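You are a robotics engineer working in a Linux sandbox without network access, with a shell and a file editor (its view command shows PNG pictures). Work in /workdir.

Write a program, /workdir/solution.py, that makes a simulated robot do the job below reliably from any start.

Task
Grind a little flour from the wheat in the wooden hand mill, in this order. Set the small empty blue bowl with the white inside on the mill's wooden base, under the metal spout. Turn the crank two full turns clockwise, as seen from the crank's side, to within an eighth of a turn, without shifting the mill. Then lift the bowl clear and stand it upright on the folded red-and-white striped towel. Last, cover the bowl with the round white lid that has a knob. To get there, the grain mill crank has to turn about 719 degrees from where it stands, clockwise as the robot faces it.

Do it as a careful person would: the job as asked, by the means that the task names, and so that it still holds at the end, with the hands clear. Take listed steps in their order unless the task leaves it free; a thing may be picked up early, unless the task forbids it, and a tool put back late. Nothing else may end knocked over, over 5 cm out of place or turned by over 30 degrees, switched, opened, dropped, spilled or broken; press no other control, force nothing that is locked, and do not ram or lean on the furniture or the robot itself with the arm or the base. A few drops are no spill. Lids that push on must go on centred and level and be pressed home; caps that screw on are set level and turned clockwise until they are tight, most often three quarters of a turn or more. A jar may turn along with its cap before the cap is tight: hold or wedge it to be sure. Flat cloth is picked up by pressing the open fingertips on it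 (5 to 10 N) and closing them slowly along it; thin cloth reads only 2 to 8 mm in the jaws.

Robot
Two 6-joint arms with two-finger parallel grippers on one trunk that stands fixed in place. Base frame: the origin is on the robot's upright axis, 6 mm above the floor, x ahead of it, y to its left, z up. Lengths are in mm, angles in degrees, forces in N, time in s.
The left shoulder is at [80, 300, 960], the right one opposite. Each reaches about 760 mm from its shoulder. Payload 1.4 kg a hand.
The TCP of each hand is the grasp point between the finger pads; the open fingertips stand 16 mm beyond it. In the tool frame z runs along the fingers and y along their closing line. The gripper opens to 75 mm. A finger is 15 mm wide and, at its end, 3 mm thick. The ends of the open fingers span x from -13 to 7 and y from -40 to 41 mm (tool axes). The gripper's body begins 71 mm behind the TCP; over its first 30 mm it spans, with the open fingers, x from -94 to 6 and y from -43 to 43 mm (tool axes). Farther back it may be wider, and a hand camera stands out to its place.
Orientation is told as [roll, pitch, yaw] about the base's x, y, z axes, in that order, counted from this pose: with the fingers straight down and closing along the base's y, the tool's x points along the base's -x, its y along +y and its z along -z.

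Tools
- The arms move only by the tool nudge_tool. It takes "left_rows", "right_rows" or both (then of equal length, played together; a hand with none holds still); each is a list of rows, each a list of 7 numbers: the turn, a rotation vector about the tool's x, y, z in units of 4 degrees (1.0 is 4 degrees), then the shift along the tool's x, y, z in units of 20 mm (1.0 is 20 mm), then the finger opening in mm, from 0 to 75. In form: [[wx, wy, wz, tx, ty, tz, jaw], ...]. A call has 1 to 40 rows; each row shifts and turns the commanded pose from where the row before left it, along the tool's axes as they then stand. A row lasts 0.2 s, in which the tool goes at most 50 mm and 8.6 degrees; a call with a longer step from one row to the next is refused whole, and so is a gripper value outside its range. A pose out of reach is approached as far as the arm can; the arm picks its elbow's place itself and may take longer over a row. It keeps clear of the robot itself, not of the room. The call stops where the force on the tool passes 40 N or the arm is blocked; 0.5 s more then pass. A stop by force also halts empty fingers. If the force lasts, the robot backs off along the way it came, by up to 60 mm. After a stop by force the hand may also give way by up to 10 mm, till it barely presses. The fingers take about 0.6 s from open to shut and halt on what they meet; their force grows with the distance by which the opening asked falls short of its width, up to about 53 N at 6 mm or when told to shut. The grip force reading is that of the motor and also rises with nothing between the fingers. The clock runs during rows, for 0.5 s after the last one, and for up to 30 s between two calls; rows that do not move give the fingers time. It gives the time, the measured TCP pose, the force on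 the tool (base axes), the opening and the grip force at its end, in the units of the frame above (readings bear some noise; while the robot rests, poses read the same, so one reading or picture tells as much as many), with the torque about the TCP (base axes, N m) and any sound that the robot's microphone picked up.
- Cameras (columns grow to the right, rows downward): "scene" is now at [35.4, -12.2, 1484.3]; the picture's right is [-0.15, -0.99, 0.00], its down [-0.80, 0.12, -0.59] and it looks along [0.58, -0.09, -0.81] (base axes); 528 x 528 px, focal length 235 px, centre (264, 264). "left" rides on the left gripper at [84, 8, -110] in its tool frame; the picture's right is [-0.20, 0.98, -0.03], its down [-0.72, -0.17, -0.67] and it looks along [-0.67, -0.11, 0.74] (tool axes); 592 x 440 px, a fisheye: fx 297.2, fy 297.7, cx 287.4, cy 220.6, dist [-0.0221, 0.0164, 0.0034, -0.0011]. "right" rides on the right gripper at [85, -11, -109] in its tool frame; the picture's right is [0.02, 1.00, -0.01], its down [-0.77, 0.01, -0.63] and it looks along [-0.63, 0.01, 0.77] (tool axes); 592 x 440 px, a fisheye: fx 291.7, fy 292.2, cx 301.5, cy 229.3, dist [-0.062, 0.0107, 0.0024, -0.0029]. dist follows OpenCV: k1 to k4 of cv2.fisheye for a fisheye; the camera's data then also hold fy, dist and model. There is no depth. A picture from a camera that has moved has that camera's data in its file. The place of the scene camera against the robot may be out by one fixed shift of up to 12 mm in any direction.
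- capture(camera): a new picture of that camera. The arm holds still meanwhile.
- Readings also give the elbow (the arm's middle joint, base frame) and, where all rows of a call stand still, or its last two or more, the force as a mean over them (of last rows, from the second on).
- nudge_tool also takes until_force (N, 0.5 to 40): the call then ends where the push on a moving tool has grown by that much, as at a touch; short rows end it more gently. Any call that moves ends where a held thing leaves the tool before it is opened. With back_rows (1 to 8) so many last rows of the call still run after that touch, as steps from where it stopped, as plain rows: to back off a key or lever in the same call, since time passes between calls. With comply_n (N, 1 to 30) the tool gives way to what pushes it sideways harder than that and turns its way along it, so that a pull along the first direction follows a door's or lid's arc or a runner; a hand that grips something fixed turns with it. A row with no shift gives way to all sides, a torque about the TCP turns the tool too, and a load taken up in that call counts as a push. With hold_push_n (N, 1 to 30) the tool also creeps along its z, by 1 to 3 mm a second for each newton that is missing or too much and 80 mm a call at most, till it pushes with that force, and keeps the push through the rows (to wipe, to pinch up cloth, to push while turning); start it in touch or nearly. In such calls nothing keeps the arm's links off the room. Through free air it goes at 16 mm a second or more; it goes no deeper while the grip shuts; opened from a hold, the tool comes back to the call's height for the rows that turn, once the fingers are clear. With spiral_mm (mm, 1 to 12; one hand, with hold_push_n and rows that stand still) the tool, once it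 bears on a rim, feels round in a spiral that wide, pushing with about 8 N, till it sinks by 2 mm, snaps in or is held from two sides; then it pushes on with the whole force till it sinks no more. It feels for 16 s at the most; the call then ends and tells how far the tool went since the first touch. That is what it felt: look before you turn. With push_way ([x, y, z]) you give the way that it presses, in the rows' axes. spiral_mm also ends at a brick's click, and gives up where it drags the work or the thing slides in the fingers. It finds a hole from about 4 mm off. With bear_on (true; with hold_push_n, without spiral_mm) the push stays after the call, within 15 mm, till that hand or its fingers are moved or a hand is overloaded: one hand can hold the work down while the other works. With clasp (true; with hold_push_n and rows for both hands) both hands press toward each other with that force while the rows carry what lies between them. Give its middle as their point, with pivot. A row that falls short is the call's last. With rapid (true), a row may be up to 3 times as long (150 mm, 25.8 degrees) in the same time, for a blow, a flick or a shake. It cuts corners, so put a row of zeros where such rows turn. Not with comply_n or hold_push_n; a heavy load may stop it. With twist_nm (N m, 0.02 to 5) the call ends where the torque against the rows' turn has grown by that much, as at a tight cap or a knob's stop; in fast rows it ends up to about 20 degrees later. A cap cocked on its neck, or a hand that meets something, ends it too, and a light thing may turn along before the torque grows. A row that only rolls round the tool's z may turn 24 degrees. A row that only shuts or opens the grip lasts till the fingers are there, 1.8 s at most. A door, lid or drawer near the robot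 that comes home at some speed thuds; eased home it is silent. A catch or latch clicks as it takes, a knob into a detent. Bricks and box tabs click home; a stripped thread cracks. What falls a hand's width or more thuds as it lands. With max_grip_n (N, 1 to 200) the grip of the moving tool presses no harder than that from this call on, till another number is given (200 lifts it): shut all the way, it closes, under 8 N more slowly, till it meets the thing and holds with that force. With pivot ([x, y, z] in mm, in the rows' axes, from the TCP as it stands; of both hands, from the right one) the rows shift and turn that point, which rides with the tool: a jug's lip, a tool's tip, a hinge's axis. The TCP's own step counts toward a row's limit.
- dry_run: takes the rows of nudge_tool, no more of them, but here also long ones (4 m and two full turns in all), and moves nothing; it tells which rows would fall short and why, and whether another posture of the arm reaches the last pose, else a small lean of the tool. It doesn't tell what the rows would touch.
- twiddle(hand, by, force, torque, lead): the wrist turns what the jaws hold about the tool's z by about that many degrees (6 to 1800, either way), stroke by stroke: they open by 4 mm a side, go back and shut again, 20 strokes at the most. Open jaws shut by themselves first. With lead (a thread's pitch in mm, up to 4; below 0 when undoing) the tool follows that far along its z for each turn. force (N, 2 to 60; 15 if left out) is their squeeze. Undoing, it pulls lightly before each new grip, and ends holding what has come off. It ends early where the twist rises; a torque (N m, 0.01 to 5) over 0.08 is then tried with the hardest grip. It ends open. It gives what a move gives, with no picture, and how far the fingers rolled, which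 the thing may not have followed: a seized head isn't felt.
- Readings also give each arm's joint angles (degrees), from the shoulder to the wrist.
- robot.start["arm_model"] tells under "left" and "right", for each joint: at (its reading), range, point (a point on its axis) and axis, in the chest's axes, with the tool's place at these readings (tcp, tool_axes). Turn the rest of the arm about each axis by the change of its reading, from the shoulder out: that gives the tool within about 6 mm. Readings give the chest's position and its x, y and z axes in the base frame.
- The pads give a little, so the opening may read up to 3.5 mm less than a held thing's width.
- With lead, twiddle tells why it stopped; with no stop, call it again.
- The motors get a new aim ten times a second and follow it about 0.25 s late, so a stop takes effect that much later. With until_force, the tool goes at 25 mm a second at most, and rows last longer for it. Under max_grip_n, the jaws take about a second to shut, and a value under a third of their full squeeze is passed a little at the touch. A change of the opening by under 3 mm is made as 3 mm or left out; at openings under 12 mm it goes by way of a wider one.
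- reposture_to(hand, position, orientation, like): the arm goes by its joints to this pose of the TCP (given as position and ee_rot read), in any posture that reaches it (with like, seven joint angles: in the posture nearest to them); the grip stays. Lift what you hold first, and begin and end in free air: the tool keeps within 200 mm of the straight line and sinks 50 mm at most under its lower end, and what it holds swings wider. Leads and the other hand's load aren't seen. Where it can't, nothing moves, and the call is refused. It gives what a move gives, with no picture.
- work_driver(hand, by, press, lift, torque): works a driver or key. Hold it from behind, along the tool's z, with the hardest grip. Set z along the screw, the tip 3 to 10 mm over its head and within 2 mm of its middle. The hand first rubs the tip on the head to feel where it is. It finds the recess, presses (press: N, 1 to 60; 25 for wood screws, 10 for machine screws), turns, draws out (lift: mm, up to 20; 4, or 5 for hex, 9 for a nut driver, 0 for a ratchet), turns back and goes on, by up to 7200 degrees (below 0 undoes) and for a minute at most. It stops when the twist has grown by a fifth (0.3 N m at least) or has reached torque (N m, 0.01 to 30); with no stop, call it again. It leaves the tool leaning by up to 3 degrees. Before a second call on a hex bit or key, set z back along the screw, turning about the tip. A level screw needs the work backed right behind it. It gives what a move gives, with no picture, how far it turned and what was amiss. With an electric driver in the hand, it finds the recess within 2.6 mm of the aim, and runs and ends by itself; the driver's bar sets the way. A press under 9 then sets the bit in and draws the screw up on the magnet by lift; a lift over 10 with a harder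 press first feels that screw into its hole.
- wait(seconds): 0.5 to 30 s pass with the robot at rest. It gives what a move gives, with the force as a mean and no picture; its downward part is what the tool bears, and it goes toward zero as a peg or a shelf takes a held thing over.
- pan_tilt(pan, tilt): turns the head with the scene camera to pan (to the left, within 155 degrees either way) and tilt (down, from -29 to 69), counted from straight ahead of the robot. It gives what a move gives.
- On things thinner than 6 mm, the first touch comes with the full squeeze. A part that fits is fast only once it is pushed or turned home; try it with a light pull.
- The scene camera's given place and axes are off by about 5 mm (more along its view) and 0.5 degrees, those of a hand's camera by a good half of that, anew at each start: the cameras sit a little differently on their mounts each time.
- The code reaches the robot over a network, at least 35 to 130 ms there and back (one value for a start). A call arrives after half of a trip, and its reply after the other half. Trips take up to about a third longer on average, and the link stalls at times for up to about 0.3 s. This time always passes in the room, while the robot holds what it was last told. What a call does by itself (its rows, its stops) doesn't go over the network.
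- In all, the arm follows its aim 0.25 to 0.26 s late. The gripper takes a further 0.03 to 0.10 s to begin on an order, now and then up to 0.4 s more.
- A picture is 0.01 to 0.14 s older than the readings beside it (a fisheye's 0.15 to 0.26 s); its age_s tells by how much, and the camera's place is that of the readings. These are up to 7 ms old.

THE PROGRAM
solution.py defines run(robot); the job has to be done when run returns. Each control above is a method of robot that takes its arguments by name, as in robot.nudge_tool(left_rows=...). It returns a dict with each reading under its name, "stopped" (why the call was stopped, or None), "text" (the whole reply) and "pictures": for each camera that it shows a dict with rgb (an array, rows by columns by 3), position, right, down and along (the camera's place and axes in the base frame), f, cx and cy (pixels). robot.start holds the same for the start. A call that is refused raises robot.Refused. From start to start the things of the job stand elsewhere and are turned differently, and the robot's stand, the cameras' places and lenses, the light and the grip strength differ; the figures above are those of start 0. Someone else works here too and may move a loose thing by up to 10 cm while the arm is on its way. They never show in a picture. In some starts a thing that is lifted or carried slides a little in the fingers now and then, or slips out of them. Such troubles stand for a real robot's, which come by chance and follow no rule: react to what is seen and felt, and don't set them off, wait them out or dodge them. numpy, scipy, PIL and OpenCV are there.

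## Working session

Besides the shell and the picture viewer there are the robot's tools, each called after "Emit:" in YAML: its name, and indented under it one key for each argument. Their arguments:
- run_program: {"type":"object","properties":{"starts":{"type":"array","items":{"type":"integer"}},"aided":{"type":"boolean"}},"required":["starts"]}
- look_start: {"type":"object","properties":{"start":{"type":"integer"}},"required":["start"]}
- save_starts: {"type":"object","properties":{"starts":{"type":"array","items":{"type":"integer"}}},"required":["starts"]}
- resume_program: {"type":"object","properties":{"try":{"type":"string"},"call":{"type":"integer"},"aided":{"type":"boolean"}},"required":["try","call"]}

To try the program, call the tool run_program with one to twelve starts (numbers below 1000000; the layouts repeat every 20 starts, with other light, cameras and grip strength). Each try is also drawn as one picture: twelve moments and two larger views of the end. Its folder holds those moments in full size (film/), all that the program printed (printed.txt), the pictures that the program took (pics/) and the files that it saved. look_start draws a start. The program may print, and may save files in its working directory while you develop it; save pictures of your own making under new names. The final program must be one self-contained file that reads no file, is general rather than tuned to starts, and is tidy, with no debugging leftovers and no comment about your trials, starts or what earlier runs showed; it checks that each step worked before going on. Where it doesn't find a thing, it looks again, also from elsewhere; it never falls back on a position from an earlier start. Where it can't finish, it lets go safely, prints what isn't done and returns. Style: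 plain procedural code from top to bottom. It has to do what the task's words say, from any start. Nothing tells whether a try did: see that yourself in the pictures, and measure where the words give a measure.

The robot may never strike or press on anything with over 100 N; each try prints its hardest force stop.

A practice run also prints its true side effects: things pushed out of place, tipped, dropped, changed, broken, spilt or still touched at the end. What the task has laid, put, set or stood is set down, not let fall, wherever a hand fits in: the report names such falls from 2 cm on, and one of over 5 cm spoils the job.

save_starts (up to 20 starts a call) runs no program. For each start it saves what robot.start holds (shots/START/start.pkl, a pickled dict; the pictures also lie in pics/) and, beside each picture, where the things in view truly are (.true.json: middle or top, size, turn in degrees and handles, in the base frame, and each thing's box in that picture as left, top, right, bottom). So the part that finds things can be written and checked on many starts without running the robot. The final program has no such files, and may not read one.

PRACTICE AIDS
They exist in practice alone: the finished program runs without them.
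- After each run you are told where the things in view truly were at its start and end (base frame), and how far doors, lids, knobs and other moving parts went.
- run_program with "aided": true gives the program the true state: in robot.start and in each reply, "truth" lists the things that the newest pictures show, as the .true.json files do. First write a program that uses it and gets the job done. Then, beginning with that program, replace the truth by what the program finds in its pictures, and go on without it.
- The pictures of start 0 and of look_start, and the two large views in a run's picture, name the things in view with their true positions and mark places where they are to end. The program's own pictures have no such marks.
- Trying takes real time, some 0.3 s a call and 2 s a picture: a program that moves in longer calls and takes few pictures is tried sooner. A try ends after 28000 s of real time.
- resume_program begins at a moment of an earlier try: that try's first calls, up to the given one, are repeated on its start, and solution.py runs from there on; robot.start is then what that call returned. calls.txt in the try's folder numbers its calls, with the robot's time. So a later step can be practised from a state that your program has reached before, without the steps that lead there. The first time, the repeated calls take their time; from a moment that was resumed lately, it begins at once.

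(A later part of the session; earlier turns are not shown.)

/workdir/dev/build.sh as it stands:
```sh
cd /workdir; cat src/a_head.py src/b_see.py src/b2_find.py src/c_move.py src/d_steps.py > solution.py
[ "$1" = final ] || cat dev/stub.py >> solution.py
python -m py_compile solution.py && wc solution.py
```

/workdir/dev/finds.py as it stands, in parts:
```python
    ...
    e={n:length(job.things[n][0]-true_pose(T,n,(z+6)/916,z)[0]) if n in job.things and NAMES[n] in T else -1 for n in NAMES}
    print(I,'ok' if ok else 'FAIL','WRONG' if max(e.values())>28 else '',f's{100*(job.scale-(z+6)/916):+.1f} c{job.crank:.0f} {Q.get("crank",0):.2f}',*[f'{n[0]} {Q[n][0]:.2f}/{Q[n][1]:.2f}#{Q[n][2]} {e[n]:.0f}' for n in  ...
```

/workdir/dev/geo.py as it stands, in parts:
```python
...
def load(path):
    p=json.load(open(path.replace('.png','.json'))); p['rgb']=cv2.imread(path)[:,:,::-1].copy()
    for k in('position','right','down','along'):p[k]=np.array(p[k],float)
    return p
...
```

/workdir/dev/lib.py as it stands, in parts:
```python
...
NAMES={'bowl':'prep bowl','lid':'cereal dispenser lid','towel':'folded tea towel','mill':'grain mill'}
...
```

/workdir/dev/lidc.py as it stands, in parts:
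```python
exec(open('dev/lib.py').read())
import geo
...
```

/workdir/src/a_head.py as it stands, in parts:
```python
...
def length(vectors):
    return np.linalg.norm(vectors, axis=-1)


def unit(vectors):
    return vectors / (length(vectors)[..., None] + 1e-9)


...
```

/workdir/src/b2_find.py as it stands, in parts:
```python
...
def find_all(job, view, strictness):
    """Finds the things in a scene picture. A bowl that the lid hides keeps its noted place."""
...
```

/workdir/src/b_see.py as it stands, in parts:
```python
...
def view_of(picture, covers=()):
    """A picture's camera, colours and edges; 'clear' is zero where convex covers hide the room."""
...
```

```bash
cd /workdir && cat > dev/firsts.py <<'E'
exec(open('dev/lib.py').read())
import json
def picture(f):
    p=json.load(open(f[:-4]+'.json')); p['rgb']=cv2.imread(f)[...,::-1].copy(); return p
_b=best_of; Q={}
def best_of(job,view,name,poses,searched=True):
    r=[_b(job,view,name,[p],searched) for p in poses]+[(0.0,None)]; b=max(r,key=itemgetter(0))
    if searched: Q[name]=(b[0],max([q for q,P in r if P is None or length(np.cross(unit(P[0]-view.eye),b[1][0]-view.eye))>30]),[x is b for x in r].index(True))
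    return b
for R in sys.argv[1:]:
    job=SimpleNamespace(things={},crank=0.,scale=1.,counter=910.,random=np.random.default_rng(0)); Q.clear()
    f=sorted(glob.glob(f'runs/{R}/pics/*scene.png'))[1]
    ok=find_all(job,view_of(picture(f)),1)
    print(R,ok,*[f'{n[0]} {Q[n][0]:.2f}/{Q[n][1]:.2f}#{Q[n][2]}' for n in NAMES if n in Q],job.things.get('lid',[0])[0],flush=True)
E
(python dev/firsts.py 010_start{22,23,24,25,26,27,28,29,30,31,33,34} 012_start52 > /tmp/a.txt 2>&1 & python dev/firsts.py 012_start58 $(cd runs; ls -d 013* 014*) > /tmp/b.txt 2>&1; wait; cat /tmp/a.txt /tmp/b.txt)
```

```text
010_start22 True b 1.40/0.67#1 l 1.47/0.63#1 t 1.37/0.83#2 m 1.04/0.00#1 [600.7 257.8 855.5]
010_start23 True b 1.33/0.82#1 l 1.53/0.86#0 t 1.34/0.72#6 m 0.94/0.00#4 [586.1  -1.4 854.9]
010_start24 True b 0.98/0.56#1 l 1.47/0.69#0 t 1.21/0.54#0 m 0.96/0.00#6 [523.2 425.2 850.6]
010_start25 True b 1.30/0.00#0 l 1.28/0.61#2 t 1.36/0.91#0 m 0.88/0.25#3 [504.  457.7 958.9]
010_start26 True b 1.13/0.78#1 l 1.47/0.65#0 t 1.26/1.14#4 m 0.95/0.00#5 [559.2 377.9 880.4]
010_start27 True b 1.19/0.80#2 l 1.44/0.78#1 t 1.23/0.71#4 m 0.94/0.00#3 [593.8 156.2 851.2]
010_start28 True b 1.12/0.67#1 l 1.53/0.75#0 t 1.15/0.00#3 m 0.92/0.00#0 [499.8 401.5 889.6]
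010_start29 True b 1.27/0.60#0 l 1.36/0.79#0 t 1.39/0.00#5 m 0.91/0.33#3 [455.1   9.3 970.2]
010_start30 True b 1.39/0.54#1 l 1.53/0.89#1 t 1.37/0.62#0 m 1.02/0.00#6 [514.2 513.2 849.5]
010_start31 True b 1.05/0.57#1 l 1.43/0.53#1 t 1.33/0.70#2 m 0.78/0.00#1 [ 684.  -306.1  960.6]
010_start33 True b 1.25/0.71#0 l 1.48/0.89#1 t 1.31/1.03#0 m 0.83/0.00#0 [579.7  63.2 861.1]
010_start34 True b 1.19/0.67#0 l 1.43/0.66#1 t 1.31/0.49#6 m 0.88/0.00#0 [561.8 347.5 950.1]
012_start52 True b 1.20/0.77#1 l 1.53/0.69#6 t 1.35/0.66#0 m 0.89/0.36#2 [579.2 312.8 937.3]
012_start58 True b 1.18/0.70#0 l 1.37/0.69#0 t 1.48/0.86#3 m 1.00/0.37#4 [450.1 533.6 983.9]
013_start107 True b 1.16/0.74#1 l 1.48/0.79#0 t 1.26/0.56#4 m 0.95/0.00#3 [583.  165.2 850. ]
013_start109 True b 1.07/0.68#1 l 1.44/0.67#1 t 1.28/0.00#0 m 1.04/0.00#2 [586.2 494.  921.5]
013_start115 True b 1.32/0.57#0 l 1.49/0.80#0 t 1.37/1.14#3 m 0.83/0.39#3 [495.9 -76.4 988.5]
013_start116 True b 1.21/0.83#1 l 1.42/0.71#0 t 1.26/0.92#3 m 0.93/0.00#3 [ 665.9 -181.8  867.1]
013_start117 True b 1.08/0.66#1 l 1.46/0.73#0 t 1.21/1.03#3 m 0.85/0.00#6 [578.1 313.9 876.2]
013_start119 True b 1.13/0.57#1 l 1.30/0.57#2 t 1.45/1.06#6 m 1.03/0.00#0 [523.9 311.3 993.3]
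014_start1200 True b 1.28/0.58#0 l 1.41/0.60#0 t 1.20/0.80#5 m 0.88/0.27#0 [489.9 170.2 840.6]
014_start2301 True b 1.27/0.68#1 l 1.34/0.45#0 t 1.29/0.38#5 m 0.95/0.00#0 [ 522.7 -384.4  953.3]
014_start3402 True b 1.22/0.53#6 l 1.47/0.81#0 t 1.25/0.58#2 m 0.99/0.00#0 [589.4 261.1 843.5]
014_start4503 True b 1.16/0.61#6 l 1.45/0.77#1 t 1.29/0.92#0 m 0.91/0.00#2 [583.5  -6.9 852.7]
014_start5604 True b 1.11/0.66#2 l 1.46/0.51#1 t 1.25/0.67#5 m 0.99/0.00#0 [519.3 435.1 852.8]
014_start6705 True b 1.21/0.81#1 l 1.38/0.55#1 t 1.25/0.90#2 m 0.88/0.00#1 [507.9 452.1 961.5]
014_start7806 True b 1.16/0.71#1 l 1.47/0.85#0 t 1.10/1.04#5 m 0.88/0.00#0 [610.9 371.  913.9]
```

```bash
cd /workdir && sh dev/build.sh final && cp solution.py solution_015.py && awk 'length>100' solution.py | head
```

```text
 1050  6422 49353 solution.py
```

Emit:
run_program:
  starts: [8908,9010,10111,11212,12313,13414,14518]

```text
start 8908: the program ran to its end; ended at 375 s after 178 calls; force stops 0; side effects: none; picture: runs/018_start8908/film.png
truly, at the start (base frame, mm): prep bowl middle [486.0, 154.0, 910.0], turned 89.0 degrees; grain mill's tray top [585.0, 44.0, 909.0], turned -158.0 degrees; grain mill crank middle [555.0, -147.0, 1030.0], turned to 0.6 degrees (shut 0.0, open 360.0); folded tea towel middle [636.0, 217.0, 893.0]; cereal dispenser lid middle [496.0, 392.0, 907.0], turned 86.0 degrees; rolling pin middle [450.0, -188.0, 724.0], turned -86.0 degrees; rolling pin drawer middle [574.0, -327.0, 718.0], slid to 67.4 (shut 0.0, open 393.0); cutting board middle [588.0, -122.0, 707.0], turned -87.0 degrees; baking tool drawer middle [596.0, 355.0, 719.0], slid to 0.0 (shut 0.0, open 393.0); grain mill middle [607.0, -10.0, 1013.0], turned -158.0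 degrees; juice glass middle [686.0, 447.0, 932.0], turned 121.0 degrees
truly, at the end (base frame, mm): prep bowl middle [646.0, 215.0, 920.0], turned 94.0 degrees; grain mill's tray top [585.0, 44.0, 909.0], turned -158.0 degrees; grain mill crank middle [554.0, -146.0, 1038.0], turned to 711.3 degrees (shut 0.0, open 360.0); folded tea towel middle [637.0, 217.0, 892.0]; cereal dispenser lid middle [649.0, 214.0, 966.0], turned 67.0 degrees; rolling pin middle [450.0, -188.0, 724.0], turned -86.0 degrees
truly, parts that move: grain mill crank turns from 0 (shut) to 360 (open) degrees: 0.6 at the start, 0.6 to 711.3 on the way, 711.3 at the end; rolling pin drawer slides from 0 (shut) to 393 (open) mm: 67.4 at the start, 67.4 to 67.4 on the way, 67.4 at the end; baking tool drawer slides from 0 (shut) to 393 (open) mm: 0 at the start, 0 to 0 on the way, 0 at the end; cookie cutter drawer slides from 0 (shut) to 393 (open) mm: 0 at the start, 0 to 0 on the way, 0 at the end
The flour is ground, and the bowl stands covered on the towel.

start 9010: the program ran to its end; ended at 377 s after 178 calls; force stops 0; side effects: none; picture: runs/018_start9010/film.png
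truly, at the start (base frame, mm): prep bowl middle [447.0, 333.0, 876.0], turned -167.0 degrees; grain mill's tray top [539.0, 146.0, 875.0], turned 179.0 degrees; grain mill crank middle [443.0, -12.0, 991.0], turned to 0.6 degrees (shut 0.0, open 360.0); folded tea towel middle [628.0, 309.0, 860.0]; cereal dispenser lid middle [511.0, 512.0, 873.0], turned -109.0 degrees; rolling pin drawer middle [480.0, -213.0, 692.0], slid to 51.5 (shut 0.0, open 376.0); probe thermometer middle [631.0, -352.0, 861.0], turned 127.0 degrees; rolling pin middle [376.0, -62.0, 698.0], turned -95.0 degrees; cutting board middle [524.0, -21.0, 681.0], turned -96.0 degrees; wooden spoon middle [776.0, -343.0, 859.0], turned 92.0 degrees; grain mill middle [539.0, 90.0, 974.0], turned 179.0 degrees
truly, at the end (base frame, mm): prep bowl middle [637.0, 307.0, 885.0], turned -170.0 degrees; grain mill's tray top [539.0, 146.0, 875.0], turned 179.0 degrees; grain mill crank middle [443.0, -11.0, 1000.0], turned to 710.0 degrees (shut 0.0, open 360.0); folded tea towel middle [628.0, 309.0, 859.0]; cereal dispenser lid middle [643.0, 304.0, 929.0], turned -131.0 degrees; grain mill middle [539.0, 90.0, 974.0], turned 179.0 degrees
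truly, parts that move: grain mill crank turns from 0 (shut) to 360 (open) degrees: 0.6 at the start, 0.6 to 710 on the way, 710 at the end; rolling pin drawer slides from 0 (shut) to 376 (open) mm: 51.5 at the start, 51.5 to 51.5 on the way, 51.5 at the end; baking tool drawer slides from 0 (shut) to 376 (open) mm: 0 at the start, 0 to 0 on the way, 0 at the end; cookie cutter drawer slides from 0 (shut) to 376 (open) mm: 39 at the start, 39 to 39 on the way, 39 at the end
The flour is ground, and the bowl stands covered on the towel.

start 10111: the program ran to its end; ended at 369 s after 165 calls; force stops 0; side effects: none; picture: runs/018_start10111/film.png
truly, at the start (base frame, mm): prep bowl middle [463.0, -481.0, 984.0], turned 59.0 degrees; grain mill's tray top [485.0, -648.0, 983.0], turned 142.0 degrees; grain mill crank middle [291.0, -723.0, 1113.0], turned to 0.6 degrees (shut 0.0, open 360.0); folded tea towel middle [629.0, -548.0, 966.0]; cereal dispenser lid middle [681.0, -308.0, 980.0], turned -100.0 degrees; cutting board middle [327.0, -777.0, 765.0], turned -131.0 degrees; grain mill middle [446.0, -698.0, 1094.0], turned 142.0 degrees; rolling pin drawer middle [165.0, -927.0, 777.0], slid to 80.1 (shut 0.0, open 422.0)
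truly, at the end (base frame, mm): prep bowl middle [635.0, -551.0, 995.0], turned 72.0 degrees; grain mill's tray top [485.0, -648.0, 983.0], turned 142.0 degrees; grain mill crank middle [292.0, -723.0, 1119.0], turned to 713.7 degrees (shut 0.0, open 360.0); folded tea towel middle [630.0, -548.0, 965.0]; cereal dispenser lid middle [633.0, -551.0, 1044.0], turned -123.0 degrees
truly, parts that move: grain mill crank turns from 0 (shut) to 360 (open) degrees: 0.6 at the start, 0.5 to 713.7 on the way, 713.7 at the end; rolling pin drawer slides from 0 (shut) to 422 (open) mm: 80.1 at the start, 80.1 to 80.1 on the way, 80.1 at the end; baking tool drawer slides from 0 (shut) to 422 (open) mm: 0 at the start, 0 to 0 on the way, 0 at the end
The flour is ground, and the bowl stands covered on the towel.

start 11212: the program ran to its end; ended at 398 s after 176 calls; force stops 0; side effects: none; picture: runs/018_start11212/film.png
truly, at the start (base frame, mm): prep bowl middle [520.0, 65.0, 962.0], turned 97.0 degrees; grain mill's tray top [652.0, -65.0, 961.0], turned 156.0 degrees; grain mill crank middle [486.0, -182.0, 1089.0], turned to 0.6 degrees (shut 0.0, open 360.0); folded tea towel middle [702.0, 131.0, 944.0]; cereal dispenser lid middle [568.0, 310.0, 958.0], turned -93.0 degrees; rolling pin middle [479.0, -222.0, 764.0], turned -95.0 degrees; rolling pin drawer middle [587.0, -387.0, 759.0], slid to 70.5 (shut 0.0, open 415.0); baking tool drawer middle [715.0, 323.0, 760.0], slid to 0.0 (shut 0.0, open 415.0); grain mill middle [627.0, -121.0, 1071.0], turned 156.0 degrees; cutting board middle [633.0, -174.0, 747.0], turned -95.0 degrees; juice glass middle [791.0, 326.0, 983.0], turned 99.0 degrees
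truly, at the end (base frame, mm): prep bowl middle [698.0, 141.0, 973.0], turned 83.0 degrees; grain mill's tray top [652.0, -65.0, 961.0], turned 156.0 degrees; grain mill crank middle [486.0, -182.0, 1097.0], turned to 711.3 degrees (shut 0.0, open 360.0); folded tea towel middle [703.0, 131.0, 943.0]; cereal dispenser lid middle [693.0, 140.0, 1021.0], turned -109.0 degrees; rolling pin middle [479.0, -222.0, 764.0], turned -95.0 degrees; grain mill middle [627.0, -121.0, 1071.0], turned 156.0 degrees
truly, parts that move: grain mill crank turns from 0 (shut) to 360 (open) degrees: 0.6 at the start, 0.6 to 711.3 on the way, 711.3 at the end; rolling pin drawer slides from 0 (shut) to 415 (open) mm: 70.5 at the start, 70.5 to 70.5 on the way, 70.5 at the end; baking tool drawer slides from 0 (shut) to 415 (open) mm: 0 at the start, 0 to 0 on the way, 0 at the end
The flour is ground, and the bowl stands covered on the towel.

start 12313: the program ran to its end; ended at 382 s after 181 calls; force stops 0; side effects: none; picture: runs/018_start12313/film.png
truly, at the start (base frame, mm): prep bowl middle [540.0, -144.0, 884.0], turned 0.0 degrees; grain mill's tray top [665.0, -313.0, 883.0], turned 176.0 degrees; grain mill crank middle [558.0, -467.0, 1000.0], turned to 0.6 degrees (shut 0.0, open 360.0); folded tea towel middle [706.0, -154.0, 867.0]; cereal dispenser lid middle [575.0, 53.0, 880.0], turned -23.0 degrees; grain mill middle [661.0, -369.0, 984.0], turned 176.0 degrees; orange half middle [814.0, 217.0, 880.0], turned 116.0 degrees; baking tool drawer middle [683.0, -23.0, 698.0], slid to 0.0 (shut 0.0, open 382.0); side plate middle [829.0, 187.0, 869.0], turned 116.0 degrees
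truly, at the end (base frame, mm): prep bowl middle [719.0, -151.0, 893.0], turned 3.0 degrees; grain mill's tray top [665.0, -313.0, 883.0], turned 176.0 degrees; grain mill crank middle [558.0, -466.0, 1009.0], turned to 710.7 degrees (shut 0.0, open 360.0); folded tea towel middle [707.0, -154.0, 867.0]; cereal dispenser lid middle [723.0, -149.0, 938.0], turned -41.0 degrees
truly, parts that move: grain mill crank turns from 0 (shut) to 360 (open) degrees: 0.6 at the start, 0.6 to 710.7 on the way, 710.7 at the end; baking tool drawer slides from 0 (shut) to 382 (open) mm: 0 at the start, 0 to 0 on the way, 0 at the end; cookie cutter drawer slides from 0 (shut) to 382 (open) mm: 50.3 at the start, 50.3 to 50.3 on the way, 50.3 at the end; rolling pin drawer slides from 0 (shut) to 382 (open) mm: 0 at the start, 0 to 0 on the way, 0 at the end; thermometer button slides from 0 (shut) to 3 (open) mm: -0 at the start, -0 to -0 on the way, -0 at the end
The flour is ground, and the bowl stands covered on the towel.

start 13414: the program ran to its end; ended at 378 s after 175 calls; force stops 0; side effects: none; picture: runs/018_start13414/film.png
truly, at the start (base frame, mm): prep bowl middle [485.0, 60.0, 972.0], turned 77.0 degrees; grain mill's tray top [582.0, -71.0, 972.0], turned 177.0 degrees; grain mill crank middle [467.0, -242.0, 1101.0], turned to 0.6 degrees (shut 0.0, open 360.0); folded tea towel middle [667.0, 108.0, 954.0]; cereal dispenser lid middle [545.0, 345.0, 969.0], turned 17.0 degrees; whisk middle [571.0, 363.0, 772.0], turned -4.0 degrees; wooden spoon middle [570.0, 299.0, 752.0], turned -4.0 degrees; baking tool drawer middle [578.0, 364.0, 768.0], slid to 57.8 (shut 0.0, open 420.0); rolling pin drawer middle [515.0,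 -360.0, 767.0], slid to 66.3 (shut 0.0, open 420.0); rolling pin middle [396.0, -193.0, 772.0], turned -94.0 degrees; pastry brush middle [545.0, 429.0, 754.0], turned -5.0 degrees; grain mill middle [579.0, -134.0, 1082.0], turned 177.0 degrees; juice glass middle [734.0, 283.0, 992.0], turned 118.0 degrees; spatula middle [562.0, 490.0, 753.0], turned -4.0 degrees
truly, at the end (base frame, mm): prep bowl middle [659.0, 108.0, 983.0], turned 73.0 degrees; grain mill's tray top [582.0, -71.0, 972.0], turned 177.0 degrees; grain mill crank middle [467.0, -242.0, 1102.0], turned to 719.3 degrees (shut 0.0, open 360.0); folded tea towel middle [668.0, 107.0, 954.0]; cereal dispenser lid middle [649.0, 112.0, 1032.0], turned -3.0 degrees; rolling pin middle [396.0, -193.0, 772.0], turned -94.0 degrees; grain mill middle [579.0, -134.0, 1082.0], turned 177.0 degrees; rolling pin drawer middle [515.0, -360.0, 767.0], slid to 66.3 (shut 0.0, open 420.0); whisk middle [571.0, 363.0, 772.0], turned -4.0 degrees
truly, parts that move: grain mill crank turns from 0 (shut) to 360 (open) degrees: 0.6 at the start, 0.5 to 719.3 on the way, 719.3 at the end; baking tool drawer slides from 0 (shut) to 420 (open) mm: 57.8 at the start, 57.8 to 57.8 on the way, 57.8 at the end; rolling pin drawer slides from 0 (shut) to 420 (open) mm: 66.3 at the start, 66.3 to 66.3 on the way, 66.3 at the end
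The flour is ground, and the bowl stands covered on the towel.

start 14518: the program ran to its end; ended at 370 s after 179 calls; force stops 0; side effects: none; picture: runs/018_start14518/film.png
truly, at the start (base frame, mm): prep bowl middle [419.0, 227.0, 1007.0], turned 75.0 degrees; grain mill's tray top [537.0, 115.0, 1007.0], turned -180.0 degrees; grain mill crank middle [429.0, -69.0, 1140.0], turned to 0.6 degrees (shut 0.0, open 360.0); folded tea towel middle [622.0, 297.0, 988.0]; cereal dispenser lid middle [457.0, 520.0, 1004.0], turned -145.0 degrees; whisk middle [513.0, 444.0, 802.0], turned -2.0 degrees; wooden spoon middle [515.0, 377.0, 780.0], turned -1.0 degrees; baking tool drawer middle [520.0, 445.0, 797.0], slid to 51.3 (shut 0.0, open 434.0); pastry brush middle [483.0, 511.0, 782.0], turned -2.0 degrees; grain mill middle [538.0, 50.0, 1121.0], turned -180.0 degrees; rolling pin drawer middle [553.0, -306.0, 795.0], slid to 0.0 (shut 0.0, open 434.0); spatula middle [497.0, 574.0, 781.0], turned -1.0 degrees; juice glass middle [690.0, 485.0, 1032.0], turned 125.0 degrees
truly, at the end (base frame, mm): prep bowl middle [634.0, 296.0, 1018.0], turned 83.0 degrees; grain mill's tray top [537.0, 115.0, 1007.0], turned -180.0 degrees; grain mill crank middle [429.0, -69.0, 1141.0], turned to 719.6 degrees (shut 0.0, open 360.0); folded tea towel middle [623.0, 297.0, 988.0]; cereal dispenser lid middle [631.0, 295.0, 1069.0], turned -172.0 degrees; whisk middle [513.0, 444.0, 802.0], turned -2.0 degrees; rolling pin drawer middle [553.0, -306.0, 795.0], slid to 0.0 (shut 0.0, open 434.0); wooden spoon middle [515.0, 377.0, 780.0], turned -1.0 degrees; baking tool drawer middle [520.0, 445.0, 797.0], slid to 51.3 (shut 0.0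, open 434.0); pastry brush middle [483.0, 511.0, 782.0], turned -2.0 degrees
truly, parts that move: grain mill crank turns from 0 (shut) to 360 (open) degrees: 0.6 at the start, 0.6 to 719.6 on the way, 719.6 at the end; baking tool drawer slides from 0 (shut) to 434 (open) mm: 51.3 at the start, 51.3 to 51.3 on the way, 51.3 at the end; rolling pin drawer slides from 0 (shut) to 434 (open) mm: 0 at the start, 0 to 0 on the way, 0 at the end
The flour is ground, and the bowl stands covered on the towel.
```

```bash
cd /workdir && ls runs/018_start13414/pics | grep png | tail -12; ls runs/018_start13414/ runs/018_start13414/film; tail -48 runs/018_start13414/calls.txt | cut -c1-260
```

```text
133_right.png
143_scene.png
147_left.png
150_left.png
161_left.png
164_left.png
177_scene.png
181_left.png
184_left.png
193_left.png
196_left.png
206_scene.png
runs/018_start13414/:
calls.txt
film
film.png
pics
printed.txt
solution.py

runs/018_start13414/film:
00_0s.png
01_42s.png
02_66s.png
03_82s.png
04_103s.png
05_124s.png
06_163s.png
07_196s.png
08_251s.png
09_283s.png
10_347s.png
11_378s.png
128 297.7 s nudge_tool
129 299.1 s nudge_tool
130 300.1 s nudge_tool
131 302.9 s nudge_tool
132 304.0 s wait
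133 304.1 s capture
134 306.7 s nudge_tool
135 307.8 s wait
136 307.8 s capture
137 311.7 s nudge_tool
138 312.6 s nudge_tool
139 313.6 s nudge_tool
140 314.6 s nudge_tool
141 315.6 s nudge_tool
142 316.6 s nudge_tool
143 317.6 s nudge_tool
144 318.3 s nudge_tool
145 319.7 s nudge_tool
146 321.7 s nudge_tool
147 327.7 s nudge_tool
148 327.8 s capture
149 334.6 s nudge_tool
150 335.7 s nudge_tool
151 336.8 s wait
152 336.9 s capture
153 340.3 s nudge_tool
154 341.4 s wait
155 341.4 s capture
156 344.6 s nudge_tool
157 346.6 s nudge_tool
158 348.9 s nudge_tool
159 350.3 s nudge_tool
160 351.5 s nudge_tool
161 354.7 s nudge_tool
162 355.8 s wait
163 355.9 s capture
164 360.5 s nudge_tool
165 361.5 s wait
166 361.6 s capture
167 365.1 s nudge_tool
168 366.0 s nudge_tool
169 367.1 s nudge_tool
170 368.2 s nudge_tool
171 369.0 s nudge_tool
172 370.4 s nudge_tool
173 372.4 s nudge_tool
174 377.8 s nudge_tool
175 377.8 s capture
```

View /workdir/runs/018_start13414/film.png

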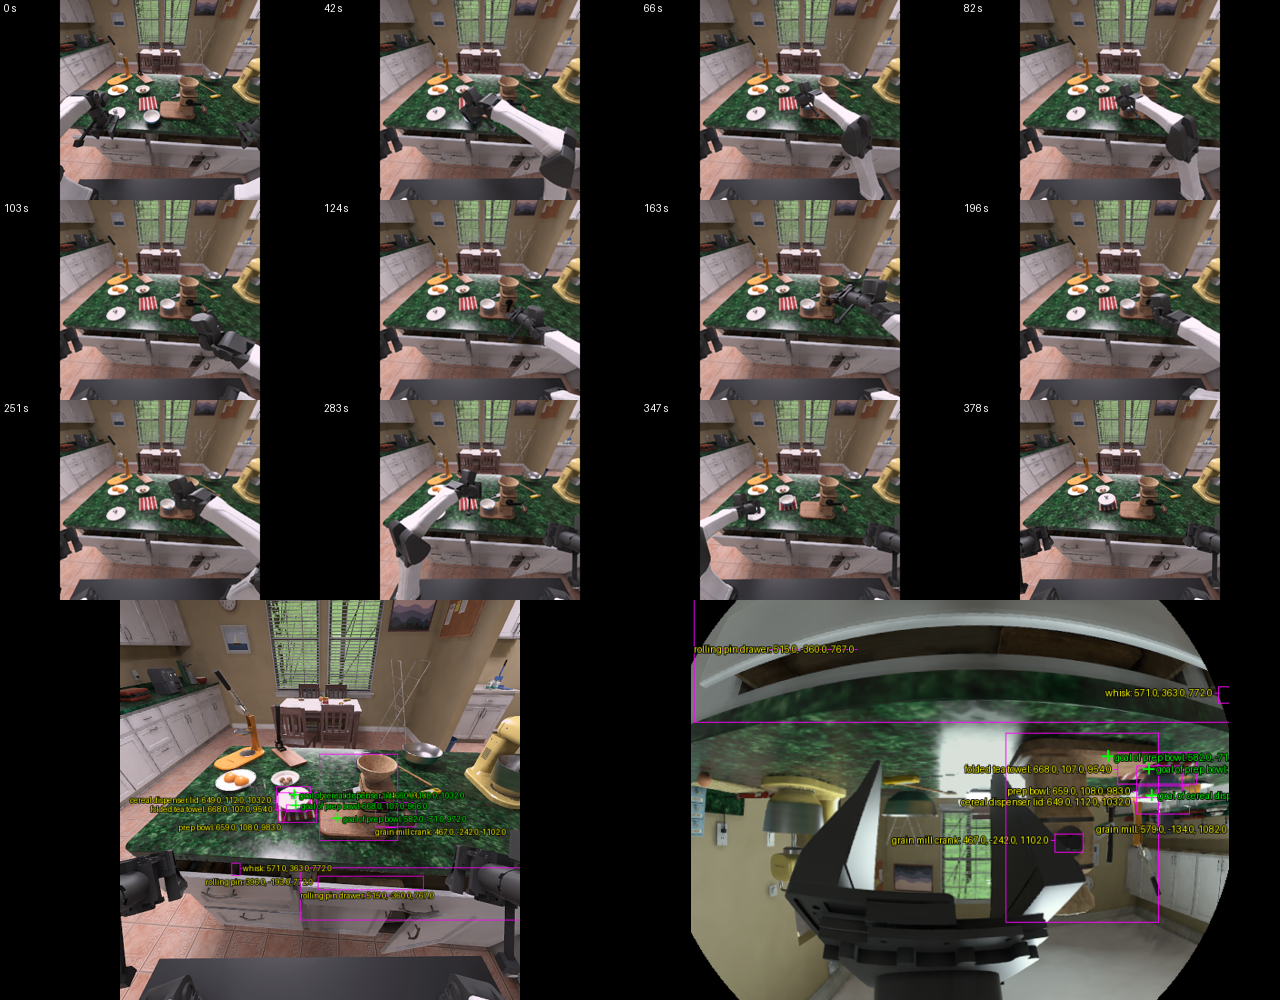

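```bash
cd /workdir && python -c "
import cv2,numpy as np
P='runs/018_start13414/pics/'
H=[cv2.imread(P+f)[::-1,::-1] for f in ('193_left.png','196_left.png')]
S=[cv2.resize(cv2.imread(P+f)[225:313,170:288],(592,440),interpolation=cv2.INTER_CUBIC) for f in ('177_scene.png','206_scene.png')]
cv2.imwrite('dev/t.jpg',np.vstack([np.hstack(H),np.hstack(S)]))
"; cat dev/stub.py; cat dev/replay.py
```

```text
import pickle, time, io, contextlib, copy
NAMES={'bowl':'prep bowl','lid':'cereal dispenser lid','towel':'folded tea towel','mill':'grain mill'}
LOG=[]; TR={}; LAST={}; FITS=[]; CALLS=[]
np.set_printoptions(precision=1,suppress=True,linewidth=200)
def true_foot(job,name):
    t=TR.get(NAMES.get(name))
    if t is None: return np.full(3,np.nan)
    if name=='mill': return t['centre']-turn('z',t['yaw']-180)@[0,-60,131]*t['size'][2]/262
    if name=='towel': return np.array([*t['centre'][:2],true_foot(job,'mill')[2]])
    return t['centre']-UP*t['size'][2]/2
def snap(job):
    d={k:v for k,v in vars(job).items() if k not in('robot','random')}
    d['reply']={k:v for k,v in job.reply.items() if k not in('pictures','truth','text')}
    return copy.deepcopy(d)
_fit=fit
def fit(job,view,names,*a,**k):
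    q=_fit(job,view,names,*a,**k); FITS.append(f"{'all' if len(names)>1 else names[0]} {q:.2f}"); return q
_look=look
def look(job,arm,target,*a):
    before=snap(job); FITS.clear(); t=time.process_time(); b=copy.deepcopy(arm)
    ok=_look(job,arm,target,*a); before['reply']=snap(job)['reply']
    LOG.append(dict(kind='look',doubt=a,job=before,after=snap(job),arm=arm.name,target=target,picture=LAST['picture'],truth=dict(TR),ok=ok,call=len(CALLS)))
    p0,a0=tool_pose(job,b); p1,a1=tool_pose(job,arm); extra=''
    if arm.load:
        lp=load_pose(job,arm); h={'bowl':25,'lid':22}[arm.load]*job.scale
        est=lp[0]+h*(lp[1][:,2]-UP)-job.things[target][0]
        extra=f" | rel err {est-(true_foot(job,arm.load)-true_foot(job,target))} lean {lean_of(lp[1]):.0f}/{TR.get(NAMES[arm.load],{}).get('tilt')}"
    print(f" [{len(LOG)-1}@{len(CALLS)}] look {arm.name} {target} {ok} {', '.join(FITS)} d {p1-p0} r {rotation_vector(a1@a0.T)}"+(f" crank {before['crank']:.0f}>{job.crank:.0f}/{TR.get('grain mill crank',{}).get('now')}" if target=='crank' else '')+extra,f'{time.process_time()-t:.1f}s')
    return ok
_find_all=find_all
def find_all(job,view,k=1):
    before=snap(job); FITS.clear(); t=time.process_time(); ok=_find_all(job,view,k)
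    LOG.append(dict(kind='scene',job=before,after=snap(job),picture=LAST['picture'],truth=dict(TR),ok=ok,call=len(CALLS)))
    best={}
    for f in FITS: best[f.split()[0]]=max(best.get(f.split()[0],0),float(f.split()[1]))
    print(f"[{len(LOG)-1}@{len(CALLS)}] scene {ok} s {job.scale:.3f} crank {job.crank:.0f}/{TR.get('grain mill crank',{}).get('now')} {best.get('crank')}",*[f"{n} {best.get(n)} {(job.things[n][0]-np.nan_to_num(true_foot(job,n))).round()}" for n in NAMES if n in job.things],len(FITS),f'{time.process_time()-t:.1f}s')
    return ok
_plan_transfer=plan_transfer
def plan_transfer(job,name,foot,support):
    r=_plan_transfer(job,name,foot,support); LAST['plan']=f"{name}>{support} {r[1].name} cost {r[0]:.1f} tilt {180-lean_of(r[2][1]):.0f} side {r[2][0][1]:.0f} spot {np.array(job.spots.get(support,0))}"; return r
_approach=approach
def approach(job,arm,name,support=None):
    if not support: print(LAST['plan'])
    r=_approach(job,arm,name,support)
    print(' approach',None if r is None else (inverse(arm.base,*r)[0]-arm.bias).round(),'' if r is None else f'tip {lean_of(r[1]@arm.grasp[1].T):.0f} gap {clearance(job,arm,inverse(arm.base,*r),OPENING[name],name)[0]:.0f}','bias',arm.base-ARM_BASE[arm.name],arm.bias); return r
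_grip=grip
def grip(job,arm,name,position,axes):
    ok=_grip(job,arm,name,position,axes); p,a=tool_pose(job,arm); print(f' @{len(CALLS)} grip',ok,job.reply[arm.name+'_width'],p-position,rotation_vector(a@axes.T)); return ok
_lower=lower
def lower(job,arm,position,axes):
    n=len(CALLS); r=_lower(job,arm,position,axes)
    print(f' @{len(CALLS)} lower',*[(tool_pose(SimpleNamespace(reply=c[2]),arm)[0]-position).round() for c in CALLS[n:]],rotation_vector(tool_pose(job,arm)[1]@axes.T)); return r
_plan_crank=plan_crank
def plan_crank(job):
    r=_plan_crank(job); print('crank',r[1].name,round(r[0],1),r[2]); return r
_stroke=stroke
def stroke(job,arm,style,end):
    ok=_stroke(job,arm,style,end); c=CALLS[-2][2]
    print(f'   stroke {ok} {end:.0f} felt {job.crank:.0f} w',CALLS[-3][2].get(arm.name+'_width'),c.get(arm.name+'_width'),'F',c.get(arm.name+'_wrist_force'),'mill',true_foot(job,'mill')[:2]); return ok
_run=run
def run(robot):
    TR.update({t['name']:t for t in robot.start.get('truth',[])})
    class Spy:
        start=robot.start; Refused=robot.Refused
        def __getattr__(s,name):
            def call(**k):
                r=getattr(robot,name)(**k)
                CALLS.append((name,copy.deepcopy(k),{a:b for a,b in r.items() if a not in('pictures','truth')}))
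                if 'heard' in r['text'].lower() or 'sound' in r['text'].lower(): print('  SOUND @',len(CALLS),[l for l in r['text'].splitlines() if 'heard' in l.lower() or 'sound' in l.lower()])
                if name=='capture':
                    TR.update({t['name']:t for t in r.get('truth',[])}); LAST['picture']=r['pictures'][k['camera']]
                return r
            return call
    buf=io.StringIO()
    try:
        with contextlib.redirect_stdout(buf): _run(Spy())
    finally:
        pickle.dump((LOG,CALLS),open('log.pkl','wb')); open('trace.txt','w').write(buf.getvalue())
        print(buf.getvalue().splitlines()[-1][:200],len(CALLS),'calls',round(time.process_time()),'s cpu')
exec(open('dev/lib.py').read())
for a in sys.argv[1:]:
    if '=' in a: exec('K.'+a)
exec(open('dev/stub.py').read())
for run_ in [a for a in sys.argv[1:] if '=' not in a]:
    name,_,ids=run_.partition(':'); L,C=load_log(name); W=None; LOG.clear(); print(name)
    for i,l in enumerate(L):
        if ids and (str(i) not in ids.split(',') and l['kind'] not in ids): LOG.append(0); continue
        job,arm=revive(l); TR.update(l['truth']); LAST['picture']=None
        if W is not None:
            job.scale,job.counter=W.scale,W.counter
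            if arm: job.things=dict(W.things); set_crank(job,job.crank)
        if arm: look(job,arm,l['target'],l.get('doubt',(10,))[0])
        else: find_all(job,scene_view(job)); W=job
```

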